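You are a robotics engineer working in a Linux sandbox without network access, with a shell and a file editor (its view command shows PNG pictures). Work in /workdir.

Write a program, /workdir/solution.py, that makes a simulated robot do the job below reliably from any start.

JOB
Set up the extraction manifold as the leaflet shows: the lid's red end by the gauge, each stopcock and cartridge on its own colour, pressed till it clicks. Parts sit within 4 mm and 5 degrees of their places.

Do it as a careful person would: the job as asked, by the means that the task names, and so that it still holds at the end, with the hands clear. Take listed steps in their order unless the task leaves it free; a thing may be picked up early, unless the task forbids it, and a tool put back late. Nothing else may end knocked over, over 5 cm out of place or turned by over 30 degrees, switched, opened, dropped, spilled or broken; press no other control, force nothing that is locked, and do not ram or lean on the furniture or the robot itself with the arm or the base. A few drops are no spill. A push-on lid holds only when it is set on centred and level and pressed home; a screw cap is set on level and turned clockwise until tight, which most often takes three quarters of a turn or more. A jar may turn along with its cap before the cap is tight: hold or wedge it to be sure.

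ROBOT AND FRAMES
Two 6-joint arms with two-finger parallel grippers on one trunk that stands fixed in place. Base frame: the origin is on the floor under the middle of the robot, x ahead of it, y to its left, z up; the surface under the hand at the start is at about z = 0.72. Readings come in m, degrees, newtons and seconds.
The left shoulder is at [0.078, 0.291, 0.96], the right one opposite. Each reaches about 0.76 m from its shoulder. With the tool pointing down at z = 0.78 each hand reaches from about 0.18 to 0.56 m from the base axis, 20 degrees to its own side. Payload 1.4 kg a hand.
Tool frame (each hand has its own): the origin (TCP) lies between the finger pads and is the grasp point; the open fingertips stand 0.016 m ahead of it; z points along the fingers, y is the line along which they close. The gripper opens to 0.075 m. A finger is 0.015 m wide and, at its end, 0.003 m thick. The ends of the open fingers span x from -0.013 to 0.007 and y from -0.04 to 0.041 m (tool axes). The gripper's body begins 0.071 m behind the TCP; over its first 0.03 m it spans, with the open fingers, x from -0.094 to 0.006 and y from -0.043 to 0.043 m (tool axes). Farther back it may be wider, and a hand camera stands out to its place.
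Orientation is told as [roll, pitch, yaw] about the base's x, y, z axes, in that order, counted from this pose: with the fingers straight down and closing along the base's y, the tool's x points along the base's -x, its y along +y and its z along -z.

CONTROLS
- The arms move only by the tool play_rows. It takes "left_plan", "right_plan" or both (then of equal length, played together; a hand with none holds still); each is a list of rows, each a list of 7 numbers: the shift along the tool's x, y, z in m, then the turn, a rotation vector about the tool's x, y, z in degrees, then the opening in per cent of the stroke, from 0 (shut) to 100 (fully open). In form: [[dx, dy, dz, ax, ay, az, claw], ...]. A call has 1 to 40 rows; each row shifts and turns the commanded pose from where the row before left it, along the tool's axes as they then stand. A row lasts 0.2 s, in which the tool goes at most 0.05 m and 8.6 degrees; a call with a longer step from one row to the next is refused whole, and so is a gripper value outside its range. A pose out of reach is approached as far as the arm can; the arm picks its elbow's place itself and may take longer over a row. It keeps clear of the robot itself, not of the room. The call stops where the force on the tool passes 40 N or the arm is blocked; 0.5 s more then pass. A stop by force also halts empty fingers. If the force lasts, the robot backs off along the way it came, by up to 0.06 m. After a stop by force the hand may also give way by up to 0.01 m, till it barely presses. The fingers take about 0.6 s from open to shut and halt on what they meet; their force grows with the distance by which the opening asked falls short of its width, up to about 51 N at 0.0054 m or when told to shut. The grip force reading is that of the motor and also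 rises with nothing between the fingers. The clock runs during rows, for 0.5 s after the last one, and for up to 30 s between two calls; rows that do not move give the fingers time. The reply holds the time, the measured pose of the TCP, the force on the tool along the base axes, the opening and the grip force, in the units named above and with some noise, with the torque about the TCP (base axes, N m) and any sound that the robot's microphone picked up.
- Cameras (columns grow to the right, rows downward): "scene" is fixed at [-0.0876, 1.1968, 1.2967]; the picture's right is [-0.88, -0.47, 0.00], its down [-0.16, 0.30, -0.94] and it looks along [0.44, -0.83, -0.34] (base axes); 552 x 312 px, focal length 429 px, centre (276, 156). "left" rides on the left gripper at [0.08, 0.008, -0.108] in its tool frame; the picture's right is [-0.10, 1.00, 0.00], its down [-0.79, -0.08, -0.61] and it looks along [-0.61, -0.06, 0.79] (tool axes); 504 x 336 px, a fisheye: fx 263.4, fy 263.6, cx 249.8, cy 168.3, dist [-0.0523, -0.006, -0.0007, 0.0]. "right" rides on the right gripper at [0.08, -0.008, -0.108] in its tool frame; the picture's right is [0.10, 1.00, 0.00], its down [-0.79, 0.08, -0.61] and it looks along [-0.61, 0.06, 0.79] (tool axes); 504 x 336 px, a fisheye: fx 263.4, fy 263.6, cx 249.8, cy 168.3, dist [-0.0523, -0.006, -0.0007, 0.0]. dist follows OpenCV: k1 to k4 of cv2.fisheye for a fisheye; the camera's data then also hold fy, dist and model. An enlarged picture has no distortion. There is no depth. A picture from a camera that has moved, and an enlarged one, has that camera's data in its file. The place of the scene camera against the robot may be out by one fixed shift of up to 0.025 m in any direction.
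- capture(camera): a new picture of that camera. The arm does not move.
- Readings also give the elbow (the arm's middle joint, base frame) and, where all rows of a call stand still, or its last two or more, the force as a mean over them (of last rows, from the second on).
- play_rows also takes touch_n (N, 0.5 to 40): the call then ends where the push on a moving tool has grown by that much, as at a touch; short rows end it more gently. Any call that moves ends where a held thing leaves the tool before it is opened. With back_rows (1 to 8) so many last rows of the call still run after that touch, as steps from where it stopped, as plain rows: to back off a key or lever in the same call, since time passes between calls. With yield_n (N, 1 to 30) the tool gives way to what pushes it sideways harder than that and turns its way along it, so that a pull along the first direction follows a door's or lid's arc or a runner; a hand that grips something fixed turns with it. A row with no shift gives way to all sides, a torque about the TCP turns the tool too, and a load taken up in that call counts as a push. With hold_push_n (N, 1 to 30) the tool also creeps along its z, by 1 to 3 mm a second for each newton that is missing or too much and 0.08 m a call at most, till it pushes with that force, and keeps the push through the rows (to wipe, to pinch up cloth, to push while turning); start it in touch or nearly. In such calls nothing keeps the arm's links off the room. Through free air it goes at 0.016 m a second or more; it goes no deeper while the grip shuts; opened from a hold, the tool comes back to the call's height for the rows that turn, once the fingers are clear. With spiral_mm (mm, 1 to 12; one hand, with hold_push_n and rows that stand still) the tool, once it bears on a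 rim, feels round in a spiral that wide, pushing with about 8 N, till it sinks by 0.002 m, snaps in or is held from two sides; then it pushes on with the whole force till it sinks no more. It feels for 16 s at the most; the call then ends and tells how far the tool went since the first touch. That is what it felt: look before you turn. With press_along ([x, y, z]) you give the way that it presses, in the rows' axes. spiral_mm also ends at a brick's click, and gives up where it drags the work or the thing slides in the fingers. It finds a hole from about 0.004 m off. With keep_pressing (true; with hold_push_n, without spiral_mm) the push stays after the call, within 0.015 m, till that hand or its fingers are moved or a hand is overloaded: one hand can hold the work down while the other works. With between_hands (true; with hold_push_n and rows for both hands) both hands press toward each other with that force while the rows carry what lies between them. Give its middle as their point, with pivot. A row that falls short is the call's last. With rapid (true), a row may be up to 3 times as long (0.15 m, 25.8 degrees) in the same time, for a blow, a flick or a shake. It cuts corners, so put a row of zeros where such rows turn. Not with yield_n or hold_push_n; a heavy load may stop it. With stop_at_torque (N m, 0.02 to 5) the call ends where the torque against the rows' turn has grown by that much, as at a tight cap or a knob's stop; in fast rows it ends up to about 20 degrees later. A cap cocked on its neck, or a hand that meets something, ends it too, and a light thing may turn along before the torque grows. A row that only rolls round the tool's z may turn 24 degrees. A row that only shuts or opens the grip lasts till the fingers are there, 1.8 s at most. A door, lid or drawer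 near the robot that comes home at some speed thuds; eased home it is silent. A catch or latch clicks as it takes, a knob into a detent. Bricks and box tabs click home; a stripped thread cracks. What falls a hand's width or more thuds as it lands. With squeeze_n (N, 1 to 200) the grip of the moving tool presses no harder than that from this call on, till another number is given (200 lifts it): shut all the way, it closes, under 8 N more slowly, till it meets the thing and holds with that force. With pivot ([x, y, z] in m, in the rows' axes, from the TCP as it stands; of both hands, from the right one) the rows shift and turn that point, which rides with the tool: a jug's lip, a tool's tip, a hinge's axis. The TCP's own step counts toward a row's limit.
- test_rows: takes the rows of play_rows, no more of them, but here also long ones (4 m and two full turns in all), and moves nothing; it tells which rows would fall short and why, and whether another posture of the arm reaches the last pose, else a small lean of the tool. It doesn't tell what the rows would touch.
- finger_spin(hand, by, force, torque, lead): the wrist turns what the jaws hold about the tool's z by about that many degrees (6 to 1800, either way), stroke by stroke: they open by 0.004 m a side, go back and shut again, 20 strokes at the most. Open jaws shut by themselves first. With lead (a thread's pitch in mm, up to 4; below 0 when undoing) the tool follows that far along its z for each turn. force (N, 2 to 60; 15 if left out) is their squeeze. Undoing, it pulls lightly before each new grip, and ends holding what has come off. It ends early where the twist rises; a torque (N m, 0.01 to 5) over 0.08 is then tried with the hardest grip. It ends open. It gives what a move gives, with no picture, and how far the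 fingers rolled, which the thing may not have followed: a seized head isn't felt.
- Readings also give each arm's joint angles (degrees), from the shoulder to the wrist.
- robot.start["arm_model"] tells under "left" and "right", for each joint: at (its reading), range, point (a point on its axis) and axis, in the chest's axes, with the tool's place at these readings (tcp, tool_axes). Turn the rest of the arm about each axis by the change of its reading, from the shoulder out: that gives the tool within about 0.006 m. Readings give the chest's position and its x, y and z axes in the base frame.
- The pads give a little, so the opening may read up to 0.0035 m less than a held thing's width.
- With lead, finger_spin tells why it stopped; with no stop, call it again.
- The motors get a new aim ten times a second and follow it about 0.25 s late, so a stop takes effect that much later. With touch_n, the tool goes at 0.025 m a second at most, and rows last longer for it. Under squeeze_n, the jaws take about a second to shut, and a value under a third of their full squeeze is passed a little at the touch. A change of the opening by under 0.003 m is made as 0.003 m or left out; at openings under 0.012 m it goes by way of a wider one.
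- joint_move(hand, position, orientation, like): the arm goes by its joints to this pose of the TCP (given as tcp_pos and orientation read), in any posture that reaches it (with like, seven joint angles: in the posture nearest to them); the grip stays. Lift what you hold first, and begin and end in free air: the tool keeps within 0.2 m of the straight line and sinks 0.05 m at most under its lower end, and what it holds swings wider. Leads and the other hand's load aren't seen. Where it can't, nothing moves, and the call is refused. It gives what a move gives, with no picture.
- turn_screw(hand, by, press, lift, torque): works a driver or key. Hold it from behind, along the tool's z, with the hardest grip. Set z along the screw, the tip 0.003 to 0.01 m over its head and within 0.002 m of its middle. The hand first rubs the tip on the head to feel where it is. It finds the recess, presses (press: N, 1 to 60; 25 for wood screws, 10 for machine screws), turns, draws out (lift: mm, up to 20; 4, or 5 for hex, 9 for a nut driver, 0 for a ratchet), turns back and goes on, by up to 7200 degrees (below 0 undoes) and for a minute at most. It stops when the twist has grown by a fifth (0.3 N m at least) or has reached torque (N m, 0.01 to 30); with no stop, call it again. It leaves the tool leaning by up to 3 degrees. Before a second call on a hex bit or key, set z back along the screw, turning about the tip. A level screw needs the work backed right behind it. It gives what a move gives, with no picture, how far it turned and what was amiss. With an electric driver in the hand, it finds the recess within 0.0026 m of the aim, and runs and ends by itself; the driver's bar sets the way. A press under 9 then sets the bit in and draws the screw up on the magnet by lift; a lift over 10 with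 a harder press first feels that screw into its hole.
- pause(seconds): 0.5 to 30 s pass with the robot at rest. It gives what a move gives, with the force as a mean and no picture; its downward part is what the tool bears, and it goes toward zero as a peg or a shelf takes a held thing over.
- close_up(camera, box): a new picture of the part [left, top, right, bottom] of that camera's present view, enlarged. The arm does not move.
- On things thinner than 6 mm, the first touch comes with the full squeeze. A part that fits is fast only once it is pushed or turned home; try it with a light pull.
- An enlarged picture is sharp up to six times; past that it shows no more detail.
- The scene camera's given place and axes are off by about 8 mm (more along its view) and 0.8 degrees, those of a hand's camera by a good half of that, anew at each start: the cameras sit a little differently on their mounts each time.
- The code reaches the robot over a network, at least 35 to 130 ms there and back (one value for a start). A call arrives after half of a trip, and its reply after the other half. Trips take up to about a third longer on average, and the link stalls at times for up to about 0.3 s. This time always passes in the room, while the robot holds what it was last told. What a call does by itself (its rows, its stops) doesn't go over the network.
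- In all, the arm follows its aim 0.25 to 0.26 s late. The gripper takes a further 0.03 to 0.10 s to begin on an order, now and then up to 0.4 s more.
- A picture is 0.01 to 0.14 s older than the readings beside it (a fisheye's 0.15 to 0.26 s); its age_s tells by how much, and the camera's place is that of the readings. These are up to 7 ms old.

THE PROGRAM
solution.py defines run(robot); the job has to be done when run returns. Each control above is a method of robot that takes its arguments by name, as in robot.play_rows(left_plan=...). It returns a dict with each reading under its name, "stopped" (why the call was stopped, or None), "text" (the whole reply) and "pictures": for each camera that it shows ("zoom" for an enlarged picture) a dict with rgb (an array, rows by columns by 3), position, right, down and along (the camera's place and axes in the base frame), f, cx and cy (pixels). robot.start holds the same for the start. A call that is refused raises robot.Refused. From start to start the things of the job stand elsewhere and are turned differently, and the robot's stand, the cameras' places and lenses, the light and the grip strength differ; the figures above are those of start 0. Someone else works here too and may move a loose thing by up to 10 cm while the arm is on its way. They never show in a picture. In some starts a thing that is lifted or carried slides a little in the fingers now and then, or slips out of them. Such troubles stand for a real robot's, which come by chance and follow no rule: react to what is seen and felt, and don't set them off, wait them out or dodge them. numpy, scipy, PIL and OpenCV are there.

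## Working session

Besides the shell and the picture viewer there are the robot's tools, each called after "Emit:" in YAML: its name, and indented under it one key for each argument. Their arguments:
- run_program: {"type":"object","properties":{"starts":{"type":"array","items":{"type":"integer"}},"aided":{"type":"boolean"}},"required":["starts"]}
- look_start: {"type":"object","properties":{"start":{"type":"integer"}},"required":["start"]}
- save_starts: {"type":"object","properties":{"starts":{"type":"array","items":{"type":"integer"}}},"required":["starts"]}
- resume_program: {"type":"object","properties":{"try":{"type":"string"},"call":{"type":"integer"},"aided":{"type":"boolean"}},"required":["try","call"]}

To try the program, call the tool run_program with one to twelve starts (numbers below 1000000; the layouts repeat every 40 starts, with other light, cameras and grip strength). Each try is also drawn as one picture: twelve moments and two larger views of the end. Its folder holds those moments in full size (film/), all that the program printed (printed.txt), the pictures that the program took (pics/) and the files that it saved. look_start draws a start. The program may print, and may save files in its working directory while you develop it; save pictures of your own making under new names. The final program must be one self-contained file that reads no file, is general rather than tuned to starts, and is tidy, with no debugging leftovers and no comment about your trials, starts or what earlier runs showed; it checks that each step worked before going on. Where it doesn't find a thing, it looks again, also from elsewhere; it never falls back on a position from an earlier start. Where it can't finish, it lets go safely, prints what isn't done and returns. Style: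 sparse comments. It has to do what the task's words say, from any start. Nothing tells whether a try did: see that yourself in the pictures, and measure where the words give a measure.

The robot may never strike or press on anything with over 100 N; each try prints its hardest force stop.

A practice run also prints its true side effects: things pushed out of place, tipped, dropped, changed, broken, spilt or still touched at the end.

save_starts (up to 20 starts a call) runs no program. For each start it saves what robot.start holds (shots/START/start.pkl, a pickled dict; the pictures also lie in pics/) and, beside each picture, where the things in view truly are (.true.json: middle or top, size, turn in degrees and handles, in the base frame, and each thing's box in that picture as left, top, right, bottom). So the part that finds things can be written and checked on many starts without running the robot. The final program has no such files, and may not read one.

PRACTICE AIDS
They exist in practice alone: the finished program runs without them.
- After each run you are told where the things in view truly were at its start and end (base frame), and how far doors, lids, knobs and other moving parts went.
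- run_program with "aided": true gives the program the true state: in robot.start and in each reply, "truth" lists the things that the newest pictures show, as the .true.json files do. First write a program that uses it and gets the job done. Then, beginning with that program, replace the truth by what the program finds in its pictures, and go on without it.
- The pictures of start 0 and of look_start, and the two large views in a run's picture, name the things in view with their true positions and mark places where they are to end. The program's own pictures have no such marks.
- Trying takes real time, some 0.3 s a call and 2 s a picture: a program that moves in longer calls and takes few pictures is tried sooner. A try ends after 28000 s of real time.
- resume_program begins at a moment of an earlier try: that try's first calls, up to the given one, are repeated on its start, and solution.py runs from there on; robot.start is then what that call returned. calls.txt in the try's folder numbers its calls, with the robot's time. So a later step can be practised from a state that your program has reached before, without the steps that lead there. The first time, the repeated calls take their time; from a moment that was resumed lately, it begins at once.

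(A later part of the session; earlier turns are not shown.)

```bash
cd /workdir; cat src/40_fit.py src/50_find.py
```

```text
# ------------------------------------------------------- fitting shapes to pictures

@dataclass(eq=False)
class Thing:
    kind: str
    pose: np.ndarray
    colour: int = UNKNOWN
    depth: float = 0.0
    lost: bool = False

    @property
    def shape(self):
        return SHAPES[self.kind]

    @property
    def solids(self):
        own = self.shape.solids
        return replace(own, pose=self.pose @ own.pose, paint=np.where(own.paint == OWN, self.colour, own.paint))

    @property
    def hull(self):
        return replace(HULLS[self.kind], pose=self.pose @ HULLS[self.kind].pose)

    @property
    def axis(self):
        return self.pose[:3, 2]

    def at(self, z=0.0, x=0.0, y=0.0):
        return apply(self.pose, [x, y, z])

    @property
    def centre(self):
        return self.at(EXTENT[self.kind][2] / 2)

    @property
    def corners(self):
        return apply(self.pose, np.array(list(product((-0.5, 0.5), (-0.5, 0.5), (0, 1)))) * EXTENT[self.kind])


class Outline:
    """The edges of a thing that a view should show, and the steps in colour found across them."""

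    def __init__(self, thing, view, others, reach):
        shape, own = thing.shape, thing.solids
        here, onward = shape.edges(apply(inv(thing.pose), view.eye))
        P = own.points(shape.k, here)
        pixels = view.project(P)
        along = view.project(own.points(shape.k, onward)) - pixels
        keep = np.flatnonzero((shape.lot < norm(along) / 5) & view.sees(pixels))
        keep = keep[in_sight(P[keep], view.eye, *view.other_arm)]
        P, pixels, k = P[keep], pixels[keep], shape.k[keep]
        normal = unit(along[keep] @ [[0, 1], [-1, 0]])

        scene = Solids.join([own] + [t.hull if t.kind == "tank" else t.solids for t in others])
        depth, hit, face = (a.reshape(2, -1) for a in scene.cast(view.eye, view.rays(np.r_[pixels - normal, pixels + normal])))
        flip = (hit[1] == k) & (hit[0] != k)
        normal[flip] *= -1
        depth, hit, face = (np.where(flip, a[::-1], a) for a in (depth, hit, face))
        distance = norm(P - view.eye)
        shown = (hit[0] == k) & ((hit[1] != k) | (face[0] != face[1])) & (depth[1] > distance - 0.003 - 3 * distance / view.lens.f[0])
        paint = np.where((hit < 0) | (hit >= len(own)) & (scene.paint[hit] == GLASS), UNKNOWN, scene.paint[hit])
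        alike = paint[0] == paint[1]
        shown &= ~alike | (((face[0] != face[1]) | own.mark[k] | (depth[1] > distance + 0.004)) & (paint[0] != GLASS))

        self.view, self.k, self.here = view, k[shown], here[keep][shown]
        self.points = apply(inv(thing.pose), P[shown])
        self.pixels, self.normal, self.paint = pixels[shown], normal[shown], paint[:, shown]
        self.scale = view.lens.f[0] / norm(thing.centre - view.eye)
        if len(self.k):
            self._find_steps(int(np.clip(reach * self.scale, 3, 45)) + 3)

    def _find_steps(self, span):
        self.ticks = np.arange(-span, span + 1.0)
        line = self.pixels[:, None] + self.ticks[:, None] * self.normal[:, None]
        aside = self.normal[:, None] @ [[0, 1], [-1, 0]]
        rgb = sum(sample(self.view.balanced, line + s * aside) for s in (-1, 0, 1)) / 3
        slope = norm(rgb[:, 2:] - rgb[:, :-2])
        before, peak, after = slope[:, :-2], slope[:, 1:-1], slope[:, 2:]
        hsv, seen = hsv_of(rgb), self.view.sees(line)
        inner, outer = self.paint[:, :, None]
        inside, outside = hsv[:, :-4], hsv[:, 4:]
        suits = likeness(np.where(inner == GLASS, UNKNOWN, inner), inside) * likeness(outer, outside)
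        coloured = (inner >= 0) & (inner < WHITE) | (inner == GLASS) | (inner == BRASS)
        suits *= 1 - 0.9 * (coloured & (inner != outer)) * likeness(inner, outside)
        suits *= (inside[..., 2] < outside[..., 2]) | ~np.isin(inner, (DARK, AMBER, GLASS)) | np.isin(outer, (DARK, AMBER))
        tops = (peak > before) & (peak >= after) & seen[:, :-4] & seen[:, 4:]
        self.strength = tops * (0.03 + suits) * peak ** 2 / (peak ** 2 + 0.1 ** 2)
        self.places = self.ticks[2:-2] + np.clip((after - before) / (4 * peak - 2 * (after + before) + 1e-9), -0.5, 0.5)

    def misses(self, place, shift, blur):
        """Per edge point: pixels to the likeliest step, its weight, and the point in the base frame."""
        P = apply(place, self.points)
        now = ((self.view.project(P) + shift - self.pixels) * self.normal).sum(1)
        miss = self.places - now[:, None]
        score = self.strength / (1 + (miss / blur) ** 2) ** 2
        best = np.arange(len(P)), score.argmax(1)
        return miss[best], score[best], P


def spread_matrix(shift, spin, frame=np.eye(3)):
    """The information in a guess of a pose that is good to these shifts and turns along the frame's axes."""
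    B = np.kron(np.eye(2), frame)
    return B @ np.diag(np.r_[np.ones(3) * shift, np.ones(3) * spin] ** -2.0) @ B.T


@dataclass
class Fit:
    thing: Thing
    quality: float
    count: int
    cov: np.ndarray


def fit_all(guesses, priors, views, others, reach, slack=0.001):
    """Moves copies of the things till their edges lie on those in the views, each of which may be off by the slack."""
    things, n = [replace(g) for g in guesses], 6 * len(guesses)
    shifts = np.zeros((len(views), 2))
    give = np.repeat([(slack * v.lens.f[0] if v is not views[-1] or len(views) > 3 else 1e-4) ** -2 for v in views], 2)
    for near in (reach, reach / 2.5, reach / 6):
        outlines = [[Outline(t, v, others + [u for u in things if u is not t], 1.5 * near) for v in views] for t in things]
        for blur in near * np.array([1, 0.8, 0.6, 0.45]):
            H, g = np.diag(np.r_[np.zeros(n), give]), np.r_[np.zeros(n), -give * shifts.ravel()]
            scores = [[np.zeros(0)] for _ in things]
            for k, (thing, guess, prior) in enumerate(zip(things, guesses, priors)):
                own = np.arange(6) + 6 * k
                H[np.ix_(own, own)] += prior
                g[own] -= prior @ np.r_[thing.centre - guess.centre, rotvec(thing.pose[:3, :3] @ guess.pose[:3, :3].T)]
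                for i, o in enumerate(outlines[k]):
                    if not len(o.k):
                        continue
                    miss, score, P = o.misses(thing.pose, shifts[i], max(blur * o.scale, 1.2 + 0.0001 * o.scale))
                    scores[k].append(o.misses(thing.pose, shifts[i], 2 + 0.00015 * o.scale)[1])
                    move = np.einsum("ni,nij->nj", o.normal, o.view.lens.slope(o.view.local(P))) @ o.view.pose[:3, :3].T
                    J = np.hstack([move, cross(P - thing.centre, move), o.normal])
                    weight = score / (0.6 + 0.0001 * o.scale) ** 2 / (1 + len(P) / 60)
                    both = np.r_[own, n + 2 * i, n + 2 * i + 1]
                    H[np.ix_(both, both)] += J.T @ (J * weight[:, None])
                    g[both] += J.T @ (miss * weight)
            step = np.linalg.solve(H, g)
            shifts += step[n:].reshape(-1, 2)
            for thing, (shift, spin) in zip(things, step[:n].reshape(-1, 2, 3)):
                thing.pose = shifted(turned(thing.pose, spin, thing.centre), shift)
    cov, scores = np.linalg.inv(H), [np.concatenate(s) for s in scores]
    note_shifts(shifts)
    return [Fit(t, s.sum() / (len(s) + 5), len(s), cov[6 * k:6 * k + 6, 6 * k:6 * k + 6]) for k, (t, s) in enumerate(zip(things, scores))]


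def fit(thing, views, others, prior, reach):
    return fit_all([thing], [prior], views, others, reach)[0]
# ---------------------------------------------------------------- finding things

BENCH = ((0.2, -0.66), (0.82, 0.76))
CELL = 0.003
LIGHT, SHADE, PIT, HULL, BRIGHT = range(20, 25)
RESTING = spread_matrix((0.02, 0.02, 0.001), (0.001, 0.001, 0.2))


def spots(cue, z, size, xs, ys=(0,), weight=1.0):
    return [((cue, z, size), x, y, weight / len(xs) / len(ys)) for x in xs for y in ys]


# What gives each big thing away from above: its body (cue, height, weight), and its spots.
SIGNS = {
    "lid": (LIGHT, 15, 1, [s for colour, x in enumerate(row(35)) for s in spots(colour, 32, 15, [x], weight=0.3)]),
    "carrier": (LIGHT, 4, 1, spots(PIT, 67, 14, row(35), weight=2)),
    "vial rack": (SHADE, 30, 1, spots(PIT, 92, 14, row(40), weight=2)),
    "tank": (HULL, 0, 1, spots(PIT, 4, 13, (-104, 104), (-35, 35), 2)),
    "stopcock rack": (SHADE, 18, 1.5, spots(PIT, 18, 7, row(40), weight=4)),
    "cartridge rack": (SHADE, 25, 1, spots(PIT, 30, 13, row(40), weight=2) + spots(BRIGHT, 56, 8, row(40), weight=0.8)),
}


def slid(image, x, y):
    """The map as it is that far off, in millimetres."""
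    move = np.array([[1, 0, -x / CELL / 1000], [0, 1, -y / CELL / 1000]])
    return cv2.warpAffine(image, move, image.shape[::-1], flags=cv2.INTER_NEAREST, borderMode=cv2.BORDER_REPLICATE)


class Overhead:
    """Maps of level planes, as the views show them on average."""

    def __init__(self, views, region):
        self.views, self.planes, self.maps = views, {}, {}
        self.xy = np.stack(np.meshgrid(*(a + CELL * np.arange((b - a) // (4 * CELL) * 4) for a, b in zip(*region))), -1)

    def plane(self, height):
        if height not in self.planes:
            coarse = cv2.resize(self.xy, None, fx=0.25, fy=0.25)
            P = np.dstack([coarse, np.full(coarse.shape[:2], TABLE + height / 1000)])
            self.planes[height] = []
            for v in self.views:
                away = norm(P - v.eye)
                weight = np.clip(1.3 - away / 0.6, 0, 1) ** 2 * (v.eye[2] - P[..., 2] > 0.35 * away)
                fine = cv2.resize(np.dstack([v.project(P), weight]).astype(np.float32), None, fx=4, fy=4)
                where = v.sees(fine[..., :2]) & (fine[..., 2] > 0)
                if where.any():
                    self.planes[height].append((where, fine[where, 2], hsv_of(sample(v.balanced, fine[where, :2]))))
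        return self.planes[height]

    def map(self, cue, height, size=3):
        key = cue, height, size
        if key not in self.maps:
            self.maps[key] = self._map(*key)
        return self.maps[key]

    def _map(self, cue, height, size):
        if cue == PIT:
            light = self.map(LIGHT, height)
            rim = np.min([slid(light, *size * heading(a)[:2]) for a in np.arange(0, 360, 30) * DEG], 0)
            return cv2.dilate(np.clip(rim - self.map(LIGHT, height, size // 2), 0, 0.4), np.ones((2 + size // 10,) * 2))
        if size > 3:
            return cv2.GaussianBlur(self.map(cue, height), (0, 0), size / 3000 / CELL)
        if cue == HULL:
            return self.map(GLASS, 4) * self.map(GLASS, 110)
        if cue == BRIGHT:
            return np.max([self.map(colour, height) for colour in range(6)], 0)
        if cue == SHADE:
            return np.clip(-self.map(LIGHT, height), 0, 0.4)
        total, weights = np.zeros((2,) + self.xy.shape[:2], np.float32)
        for where, weight, hsv in self.plane(height):
            total[where] += weight * (np.minimum(hsv[:, 2] * (1 - hsv[:, 1] / 2), 1.5) - 1 if cue == LIGHT else likeness(cue, hsv))
            weights[where] += weight
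        return total / (weights + 0.03)

    def peaks(self, score, least):
        tops = (score == cv2.dilate(score, np.ones((7, 7)))) & (score > least)
        return [(s, *xy) for s, xy in zip(score[tops], self.xy[tops])]

    def search(self, kind, count, others):
        """The likeliest places and turns of a big thing, clear of the others."""
        free, found = (self.xy[..., 0] > 0.255).astype(np.float32), []
        cue, height, weight, marks = SIGNS[kind]
        length, width = 1000 * EXTENT[kind][:2]
        body, along = self.map(cue, height, 10), row(length / 6)
        for other in others:
            local = abs((self.xy - other.pose[:2, 3]) @ other.pose[:2, :2])
            free[(local < np.array(EXTENT[other.kind][:2]) / 2 + 0.008).all(-1)] = 0
        for yaw in np.arange(0, 360 if kind == "lid" else 180, 2) * DEG:
            R = turn(2, yaw)[:2, :2]

            def mean(image, xs, ys):
                return sum(slid(image, *R @ (x, y)) for x in xs for y in ys) / len(xs) / len(ys)

            sides = np.maximum(*(mean(body, along, [s * (width / 2 + 12)]) for s in (1, -1)))
            ends = mean(body, (-length / 2 - 12, length / 2 + 12), [0])
            score = weight * (mean(body, along, (12 - width / 2, width / 2 - 12)) - 0.7 * sides - 0.3 * ends)
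            score += sum(share * mean(self.map(*key), [x], [y]) for key, x, y, share in marks)
            score *= mean(free, (-80, 0, 80), [0]) > 0.99
            found += [(*peak, yaw) for peak in self.peaks(score, max(0.6 * score.max(), 0.05))]
        best = []
        for s, x, y, yaw in sorted(found, reverse=True):
            if all(math.hypot(x - a, y - b) > 0.02 or abs(wrap(2 * (yaw - c))) > 0.5 for _, a, b, c in best):
                best.append((s, x, y, yaw))
                if len(best) == count:
                    break
        return [(s, flat(x, y, TABLE, yaw)) for s, x, y, yaw in best]


def best_views(thing, views, count):
    """The views that show the thing largest and from above."""
    def worth(v):
        points = apply(thing.pose, np.array(list(product((-0.5, 0, 0.5), [0], (0, 1)))) * EXTENT[thing.kind])
        away = v.eye - thing.centre
        return v.sees(v.project(points)).mean() ** 2 * min(v.lens.f[0], 600) / norm(away) * max(unit(away)[2], 0) ** 0.5
    return [v for w, v in sorted(((worth(v), v) for v in views), key=lambda pair: pair[0])[-count:] if w > 50]


def best_fit(guesses, views, others, prior, reach, count=4):
    fits = [fit(g, best_views(g, views, count), others, prior(g), reach) for g in guesses]
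    return max(fits, key=lambda f: f.quality, default=None)


def on_bench(thing):
    return spread_matrix((0.02, 0.02, 0.003), (0.002, 0.002, 0.2))


def upright(thing):
    return spread_matrix((0.003, 0.003, 0.001), (0.03, 0.03, 1))


def lying(thing):
    return spread_matrix((0.001, 0.01, 0.01), (0.3, 0.01, 0.6), frame_along(thing.axis, EZ))


def find_big(kind, overhead, others):
    guesses = [Thing(kind, place) for _, place in overhead.search(kind, 5 if "rack" in kind else 2, others)]
    found = best_fit(guesses, overhead.views, others, on_bench, 0.008, 6)
    if found and kind == "tank":
        def gauge_light(tank):
            gauge = apply(tank.pose, GAUGE / 1000)
            return np.mean([sample(v.balanced, v.project(gauge)).mean() for v in overhead.views if v.sees(v.project(gauge))] + [1])
        tank = min(found.thing, replace(found.thing, pose=found.thing.pose @ flat(0, 0, 0, math.pi)), key=gauge_light)
        found = best_fit([tank], overhead.views, others, on_bench, 0.004, 8)
    return found


def laid(kind, colour, x, y, yaw, roll, floor):
    """A part on its side, with the middle of its colour at x and y."""
    middle, height, slope = LYING[kind]
    R = turn(2, yaw) @ turn(1, math.pi / 2 - slope) @ turn(2, roll + math.pi)
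    return Thing(kind, pose(R, (x, y, floor + height) - R[:, 2] * middle), colour)


def find_lying(kinds, colour, overhead, others, floor=TABLE):
    """Fits of parts to the patches of this colour that no known thing accounts for."""
    patches = overhead.map(colour, round(1000 * (floor - TABLE)) + 9)
    found = []
    for _, x, y in sorted(overhead.peaks(cv2.GaussianBlur(patches, (0, 0), 2), 0.3), reverse=True)[:4]:
        near = (norm(overhead.xy - (x, y)) < 0.024) * np.maximum(patches - 0.25, 0)
        points, weights = overhead.xy[near > 0], near[near > 0]
        x, y = np.average(points, 0, weights)
        long = np.linalg.eigh(np.cov(points.T, aweights=weights, ddof=0))[1][:, 1]
        guesses = [laid(kind, colour, x, y, math.atan2(long[1], long[0]) + flip, roll, floor) for kind in kinds
                   for flip in (0, math.pi) for roll in ((0.5, 2.6) if kind == "stopcock" else (0,))]
        found.append(best_fit(guesses, overhead.views, others, lying, 0.005, 3))
    return found


def find_standing(kind, colour, overhead, rack, others):
    patches = overhead.map(colour, round(1000 * (SEAT[kind] + LYING[kind][0])) + 4, 6)
    shown = {x: patches.flat[norm(overhead.xy - rack.at(x=x)[:2]).argmin()] for x in row(0.04)}
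    guesses = [Thing(kind, rack.pose @ flat(x, 0, SEAT[kind], yaw), colour, SUNK[kind]) for x in shown if shown[x] > 0.25
               for yaw in ((0, math.pi) if kind == "stopcock" else (0,))]
    return [best_fit(guesses, overhead.views, others, upright, 0.003)] if guesses else []
```

```bash
cd /workdir; cat src/60_space.py src/62_grips.py src/64_routes.py
```

```text
# ---------------------------------------------------------------- keeping clear

def finger_back(z):
    return np.interp(-z, (-0.016, 0.037, 0.052), (-0.009, -0.052, -0.094))


def under_finger(points, margin=0.0):
    """Whether points in the tool frame lie within a finger's outline."""
    x, z = points[..., 0], points[..., 2]
    return (z < 0.016 + margin) & (x < 0.006 + margin) & (x > finger_back(z) - 1.3 * margin)


def hand_spheres():
    """Spheres that cover the shut hand, with a margin that grows away from the tips: x, y, z, radius, jaw."""
    spheres = []
    for z, count in (0.015, 3), (0.011, 3), (0.006, 4), (0, 4), (-0.008, 4), (-0.018, 4), (-0.03, 4), (-0.044, 4):
        r = np.interp(-z, (-0.015, 0.012, 0.052), (0.001, 0.0033, 0.011))
        spheres += [(x, jaw * r, z, 1.4 * r - 0.0004, jaw) for x in np.linspace(finger_back(z) + r, 0.006 - r, count) for jaw in (1, -1)]
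    spheres += [(x, y, -0.068, 0.022, 0) for x in (-0.08, -0.056, -0.032, -0.008) for y in (-0.028, 0, 0.028)]
    spheres += [(-0.044, 0, z, 0.04, 0) for z in (-0.105, -0.135)]
    return np.array(spheres + [(0.02, 0, -0.118, 0.015, 0), (0.045, 0, -0.118, 0.015, 0), (0.08, 0, -0.112, 0.032, 0)])


HAND = hand_spheres()
LINKS = np.array([(0, 0, 1, 0.048), (0, 1, 0, 0.048), (0.25, 0.75, 0, 0.045), (0.5, 0.5, 0, 0.045), (0.8, 0.2, 0, 0.05)])
BODY = Solids.join([box(DARK, 260, 760, 0, 1000, -10), box(DARK, 200, 300, 0, 1500, -60)])


def arm_spheres(arm, q, gap, load=np.zeros((0, 4))):
    """Centres and radii of spheres that cover the arm and its load, for a stack of postures."""
    origins, _, T = chain(arm.side, q)
    local = np.r_[HAND[:, :3], load[:, :3]] + np.r_[HAND[:, 4], 0 * load[:, 3]][:, None] * EY * np.reshape(gap, (-1, 1, 1)) / 2
    centres = np.concatenate([local @ T[:, :3, :3].transpose(0, 2, 1) + T[:, None, :3, 3], LINKS[:, :3] @ origins[:, 2:5]], 1)
    return apply(arm.base, centres), np.r_[HAND[:, 3], load[:, 3], LINKS[:, 3]]


def load_spheres(thing, grasp):
    """Spheres that cover a held thing, in the tool frame."""
    length, width, height = EXTENT[thing.kind]
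    if thing.kind in LYING:
        points = [(0, 0, z, width / 2 + 0.002) for z in np.arange(width / 2, height, 0.01)]
    else:
        points = [(x, y, 0.012, 0.014) for x in np.linspace(-1, 1, 11) * (length / 2 - 0.01) for y in np.array([-1, 0, 1]) * (width / 2 - 0.01)]
    points = np.array(points)
    return np.c_[apply(inv(grasp), points[:, :3]), points[:, 3]]


def load_of(arm):
    return load_spheres(arm.held, arm.grasp) if arm.held else np.zeros((0, 4))


def arm_solids(arm):
    """An arm as something to be kept well away from."""
    centres, radii = arm_spheres(arm, arm.q[None], arm.gap)
    big = radii > 0.03
    return [solid(DARK, arm.tool @ pose(None, (-0.04, 0, -0.035)), (65, 70, 60), False)] + [
        tube(DARK, r, z - r, z + r, x=x, y=y) for (x, y, z), r in zip(1000 * centres[0, big], 1000 * radii[big] + 20)]


def self_slack(arm, q):
    """How far the hand's camera stays from its own forearm."""
    origins, _, T = chain(arm.side, q)
    camera = T[..., :3, 3] + T[..., :3, :3] @ HAND[-1, :3]
    return norm(LINKS[1:, :3] @ origins[..., 2:5, :] - camera[..., None, :]).min(-1) - 0.08


def reachable(arm, T):
    """Joint angles for tool poses, and a slack that is negative where they can't be used."""
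    q, slack = arm.ik(T)
    return q, np.minimum(slack - 3 * DEG, 5 * self_slack(arm, q))


def posts_under(points):
    """Columns that stand in for whatever these landmarks are on."""
    tops = {}
    for x, y, z in 1000 * points:
        cell = round(x / 30), round(y / 30)
        tops[cell] = max(z, tops.get(cell, 0))
    return [tube(DARK, 24, 700, z + 10, x=30 * i, y=30 * j) for (i, j), z in tops.items()]


class Space:
    def __init__(self, groups):
        self.solids = Solids.join(groups)

    def clearance(self, centres, radii, cap=0.02):
        """For each set of spheres, the least distance to a solid, up to the cap."""
        P = centres.reshape(-1, 3).astype(np.float32)
        r = np.tile(radii, len(centres)).astype(np.float32)
        low, high = (P - r[:, None] - cap).T.copy(), (P + r[:, None] + cap).T.copy()
        gaps = np.full(len(P), cap, np.float32)
        for T, size, rounded in zip(self.solids.pose, self.solids.size, self.solids.round):
            size = np.array([size[:2].max(), size[:2].max(), size[2]]) if rounded else size
            least, most = T[:3, 3] - abs(T[:3, :3]) @ size, T[:3, 3] + abs(T[:3, :3]) @ size
            near = np.flatnonzero((low[2] < most[2]) & (low[0] < most[0]) & (high[0] > least[0]) & (low[1] < most[1]) & (high[1] > least[1]))
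            if len(near):
                local = (P[near] - T[:3, 3]) @ T[:3, :3]
                out = np.c_[norm(local[:, :2]), abs(local[:, 2])] - size[1:] if rounded else abs(local) - size
                gaps[near] = np.minimum(gaps[near], norm(np.maximum(out, 0)) + np.minimum(out.max(1), 0) - r[near])
        return gaps.reshape(len(centres), -1).min(1)


def headroom(centres, radii):
    return (centres[..., 2] - radii).min(-1) - TABLE


def raised(arm, q):
    """This posture, and others that hold the hand higher."""
    T = arm.fk(q)
    inward = unit((shoulder(arm.side) - T[:3, 3]) * (1, 1, 0))
    shifts = np.array([h * (EZ + r * inward) for h in (0.03, 0.06, 0.1, 0.15, 0.2) for r in (0, 0.7)])
    above, slack = reachable(arm, shifted(T, shifts))
    swung = q - np.outer((7, 14, 22, 32), (0, DEG, 0, 0, 0, 0))
    return np.r_[[q], above[(slack > 0) & (abs(above - q).max(1) < 1)], swung]


def span(a, b):
    """Roughly the farthest that any part of the arm goes between two postures."""
    return norm((b - a) * (0.55, 0.5, 0.4, 0.25, 0.2, 0.15))


def clear_path(arm, goal, space, gap, load):
    """Postures to pass on the way to the goal, clear of what is known and above what may have been moved."""
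    def measure(q):
        centres, radii = arm_spheres(arm, q, gap, load)
        height = headroom(centres, radii)
        return np.minimum(space.clearance(centres, radii, 0.03), height), height, arm.fk(q)[:, :3, 3]

    def shortfall(a, b):
        q = np.linspace(a, b, int(span(a, b) / 0.02) + 2)
        room, height, tcp = measure(q)
        away = tcp[:, None] - end_tcp
        wanted = np.minimum((end_room - 0.003 + 0.15 * norm(away)).min(1), 0.025)
        high = np.minimum((end_height - 0.01 + 1.5 * np.maximum(norm(away[..., :2]) - 0.04, 0)).min(1), 0.135)
        return max((wanted - room).max(), 0.1 * (high - height).max(), -self_slack(arm, q).min(), 0)

    start = arm.q
    end_room, end_height, end_tcp = measure(np.array([start, goal]))
    ups = [(q, shortfall(start, q)) for q in raised(arm, start)]
    downs = [(q, shortfall(goal, q)) for q in raised(arm, goal)]
    ways = sorted(((span(start, a) + span(a, b) + span(b, goal) + 100 * max(up, down), a, b, max(up, down))
                   for (a, up), (b, down) in product(ups, downs)), key=lambda way: way[0])
    least, best = 0.012, None
    for _, a, b, short in ways:
        if short < least:
            short = max(short, shortfall(a, b))
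            if short < least:
                least, best = short - 0.001, [a, b, goal]
    if best is None:
        raise Failed("no free way for the arm")
    return best


def vantages(arm, point):
    """Postures from which the hand's camera sees a point well clear of the fingers, and the camera's places."""
    azimuth, elevation, roll, away = np.array(list(product(
        np.arange(0, 360, 15) * DEG, np.array([15, 25, 35, 50, 65, 80]) * DEG, np.arange(0, 360, 30) * DEG, (0.2, 0.27, 0.35, 0.45)))).T
    R = turn(2, azimuth) @ turn(1, math.pi / 2 + elevation) @ turn(2, roll)
    eyes = point - away[:, None] * R[:, :, 2]
    q, slack = reachable(arm, pose(R @ turn(0, -17 * DEG), eyes) @ inv(arm.mount))
    return q[slack > 0], eyes[slack > 0]


def in_sight(eyes, point, centres, radii):
    """Whether the lines from the eyes to the point pass all these spheres."""
    way = eyes - point
    t = np.clip((centres - point) @ way.T / (way ** 2).sum(1), 0, 1)
    return (norm(point + t[..., None] * way - centres[:, None]) > radii[:, None]).all(0)
# ---------------------------------------------------------------- choosing grips

TURNS = 48
TILTS = (-90, -75, -60, -50, -42, -30, -15, 0, 15, 30, 45, 55, 62, 70, 80, 90)
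TIP_CORNERS = np.array([[0.0055, 0, 0.016], [-0.009, 0, 0.016]])
# Where a part may be pinched: the stretch of its axis, its width there, heights, depth of the axis in the fingers.
PINCHES = {
    "vial": [((0, 92), 16, (72, 82), 6.8)],
    "stopcock": [((9, 41), 13, (29, 35, 37.5), 5.2)],
    "cartridge": [((12, 71), 15, (28, 42, 53), 7.2), ((71, 73), 21, (70,), 8.5)],
}
KNOBS = {
    "vial": np.zeros((0, 3)),
    "stopcock": np.array(list(product((-1.7, 1.7), (-12, -9), np.linspace(13, 27, 5)))) / 1000,
    "cartridge": np.array([0.0105 * heading(a) + 0.072 * EZ for a in np.arange(0, 360, 10) * DEG]),
}
SPINS = pose(turn(2, np.arange(TURNS) * 2 * math.pi / TURNS))


@dataclass
class Grips:
    """Tool poses in a thing's frame; those of a round part are each tried at all turns about its axis."""
    pose: np.ndarray
    width: np.ndarray
    cost: np.ndarray
    becomes: np.ndarray
    spins: np.ndarray


def tilt_of(grasp):
    return math.atan2(-grasp[2, 0], -grasp[2, 2])


def contact(kind, grasp, span):
    """How much of this stretch of the axis lies between the pads."""
    axis = np.arange(*span, 0.5)[:, None] * EZ / 1000
    return under_finger(apply(inv(grasp), axis), -0.001).sum() * 0.0005


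def fouls(kind, grasps, width):
    """Whether the pads would meet a handle or a flange first."""
    back = inv(grasps)
    knobs = KNOBS[kind] @ np.swapaxes(back[..., :3, :3], -1, -2) + back[..., None, :3, 3]
    return (under_finger(knobs, 0.0015) & (abs(knobs[..., 1]) > width[..., None] / 2 + 0.0002)).any(-1)


@cache
def grips_for(kind):
    if kind not in PINCHES:
        return bar_grips(kind)
    found = []
    for (span, width, heights, depth), tilt in product(PINCHES[kind], np.array(TILTS) * DEG):
        along = np.array([math.sin(tilt), 0, math.cos(tilt)])
        across = cross(along, EY) * (1 if tilt >= 0 else -1)
        pad = along * (along @ (-0.002, 0, 0.011)) + across * ((TIP_CORNERS @ across).max() - depth / 1000)
        R = turn(1, -tilt) @ DOWN
        for height in heights:
            grasp = pose(R, height / 1000 * EZ - R @ pad)
            length = contact(kind, grasp, span)
            if length >= min(0.0062, (span[1] - span[0]) / 1000):
                cost = max(0.012 - length, 0) * 80 + max(tilt - 45 * DEG, -0.7 * tilt, 0) * 1.2
                found.append((grasp, width / 1000, cost, len(found)))
    return Grips(*map(np.array, zip(*found)), SPINS)


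def bar_grips(kind):
    """Pinches across the carrier's top deck or the lid's bar; one that leans becomes square as the fingers shut."""
    width, depth = {"carrier": (0.032, 0.012), "lid": (0.028, 0.0145)}[kind]
    found = []
    for x, tilt, side, k in product(np.arange(-1, 2) * 0.02, np.r_[-30:51:10, 55] * DEG, (0, math.pi), range(-3, 4)):
        lean = 6 * k * DEG
        R = turn(0, lean) @ turn(2, side) @ turn(1, -tilt) @ DOWN
        tip = TIP_CORNERS.mean(0) - 0.005 * EZ
        lowest = ((TIP_CORNERS - tip) @ R[2]).min()
        if kind == "lid":
            lowest -= abs(math.sin(lean)) * (width / 2 + 0.005)
        place = (x, 0, EXTENT[kind][2] - depth - lowest) - R @ tip
        found.append((pose(R, place), width, (x / 0.025) ** 2 + abs(tilt) + (lean / (12 * DEG)) ** 2, len(found) - k))
    return Grips(*map(np.array, zip(*found)), SPINS[:1])


@dataclass(eq=False)
class Station:
    """A place where a thing can rest: in what (None for the bench), where in it, and how deep."""
    host: Thing
    local: np.ndarray
    depth: float = 0.0
    cost: float = 0.0
    free_turn: bool = True
    clicks: bool = False
    drop: float = 0.0

    @property
    def pose(self):
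        return self.host.pose @ self.local if self.host else self.local

    @property
    def lift(self):
        return self.depth + 0.018

    @property
    def upright(self):
        return self.pose[2, 2] > 0.7


def opening(kind, width, upright):
    """The least gap with which the fingers come and go."""
    return np.maximum(width, 0.021 * (upright and kind == "cartridge")) + (0.005 if kind in PINCHES else 0.008)


def visit_costs(arm, kind, grips, station, space, per_metre=0.0):
    """The cost of each grip, at each turn, on a thing at this station; infinite where it can't be had."""
    T = station.pose @ grips.spins @ grips.pose[:, None]
    gap = np.broadcast_to(opening(kind, grips.width, station.upright)[:, None], T.shape[:2])
    tips = T[..., 2, 3] + (T[..., 2, :3] @ TIP_CORNERS.T).min(-1) - abs(T[..., 2, 1]) * (gap / 2 + 0.002)
    which = np.flatnonzero((tips > TABLE + 0.0003) & (T[..., 2, 2] < 0.1))
    T, gap = T.reshape(-1, 4, 4)[which], gap.ravel()[which]
    q, slack = reachable(arm, T)
    above, spare = reachable(arm, shifted(T, station.lift * EZ))
    slack = np.minimum(slack, spare)
    costs = np.full(tips.size, np.inf)
    keep = (slack > 0) & (abs(above - q).max(-1, initial=0) < 1)
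    if keep.any():
        centres, radii = arm_spheres(arm, q[keep], gap[keep])
        clear = np.minimum(space.clearance(centres, radii, 0.008), space.clearance(centres + 0.02 * EZ, radii, 0.008))
        cost = np.maximum(1 - slack[keep] / (8 * DEG), 0) ** 2 + 1.5 * np.exp(-np.maximum(clear, -0.01) / 0.002)
        cost += 0.15 * q[keep, 5] ** 2 + per_metre * span(q[keep], arm.q)
        costs[which[keep]] = np.where((clear > -0.004) & (headroom(centres, radii) > 0), cost, np.inf)
    return costs.reshape(tips.shape)
# ------------------------------------------------- routes from a thing's place to its goal

RELAY = 3.0


@dataclass
class Leg:
    """One pick and one put."""
    cost: float
    arm: Arm
    grasp: np.ndarray
    hold: np.ndarray
    width: float
    station: Station


def squared(place):
    """A round part's pose without its turn about its axis, and that turn in steps."""
    R = frame_along(place[:3, 2], EX if place[2, 2] > 0.7 else EZ)
    return pose(R, place[:3, 3]), round(yaw_of(R.T @ place[:3, :3]) / (2 * math.pi) * TURNS)


def route(thing, goals, relays, arms, space):
    """The first leg of the cheapest way to a goal; relays() gives places to set the thing down between."""
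    kind, grips = thing.kind, grips_for(thing.kind)
    turns = len(grips.spins)
    here, roll = squared(thing.pose) if turns > 1 else (thing.pose, 0)
    own = grips.cost[:, None] + np.zeros(turns)
    if turns > 1:
        own += np.where(fouls(kind, grips.spins @ grips.pose[:, None], grips.width[:, None]), np.inf, 0)
    picks = [own + np.roll(visit_costs(arm, kind, grips, Station(None, here, thing.depth), space, 0.3), -roll, 1) for arm in arms]
    if not np.isfinite(picks).any():
        return None

    def table(station):
        return np.array([visit_costs(arm, kind, grips, station, space) for arm in arms])

    tables = [table(goal)[:, grips.becomes] for goal in goals]
    puts = [goal.cost + (t.min(-1, keepdims=True) + 0 * own.clip(0, 1) if goal.free_turn else t) for goal, t in zip(goals, tables)]
    stations = list(goals)
    if np.min(np.array(puts) + picks) > np.min(picks) + RELAY + 1:
        stops = [(s, t) for s in relays() for t in [table(s)] if np.isfinite(t).any()]
        stations += [s for s, _ in stops]
        shift = (np.arange(turns) + np.arange(turns)[:, None]) % turns
        for _ in range(2):
            onward = own + np.min(puts, 0)
            puts = puts[:len(goals)]
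            for station, t in stops:
                rolled = t[..., shift]
                value = (rolled + onward[:, :, None]).min((0, 1, 3))
                puts.append(RELAY + station.cost + (rolled + value[:, None]).min(2)[:, grips.becomes])
    total = np.array(puts) + picks
    s, a, g, f = np.unravel_index(total.argmin(), total.shape)
    if np.isfinite(total.min()):
        return Leg(total.min(), arms[a], *(grips.spins[f] @ grips.pose[[g, grips.becomes[g]]]), grips.width[g], stations[s])
    return None


def free_spots(thing, space, count):
    """Places on the bench, well apart, where the thing could lie clear of everything."""
    spheres = load_spheres(thing, np.eye(4))
    grid = product(np.arange(0.29, 0.66, 0.025), np.arange(-0.35, 0.4, 0.025), np.arange(0, 360, 30) * DEG)
    if thing.kind in LYING:
        places = np.array([squared(laid(thing.kind, 0, *spot, 0, TABLE).pose)[0] for spot in grid])
    else:
        places = np.array([flat(x, y, TABLE, yaw) for x, y, yaw in grid])
    centres = spheres[:, :3] @ places[:, :3, :3].transpose(0, 2, 1) + places[:, None, :3, 3]
    room = np.minimum(space.clearance(centres, spheres[:, 3], 0.035), centres[..., 0].min(1) - 0.245)
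    middles = centres.mean(1)
    worth = np.where(room > 0.012, 6 * room - norm(middles[:, :2] - (0.35, 0)), -np.inf)
    spots = []
    for _ in range(count):
        best = worth.argmax()
        if np.isfinite(worth[best]):
            spots.append(Station(None, places[best], 0, 30 * (0.035 - room[best])))
            alike = (places[:, :3, :3] * places[best, :3, :3]).sum((1, 2)) > 2.9
            worth[alike & (norm(middles - middles[best]) < 0.07)] = -np.inf
    return spots
```

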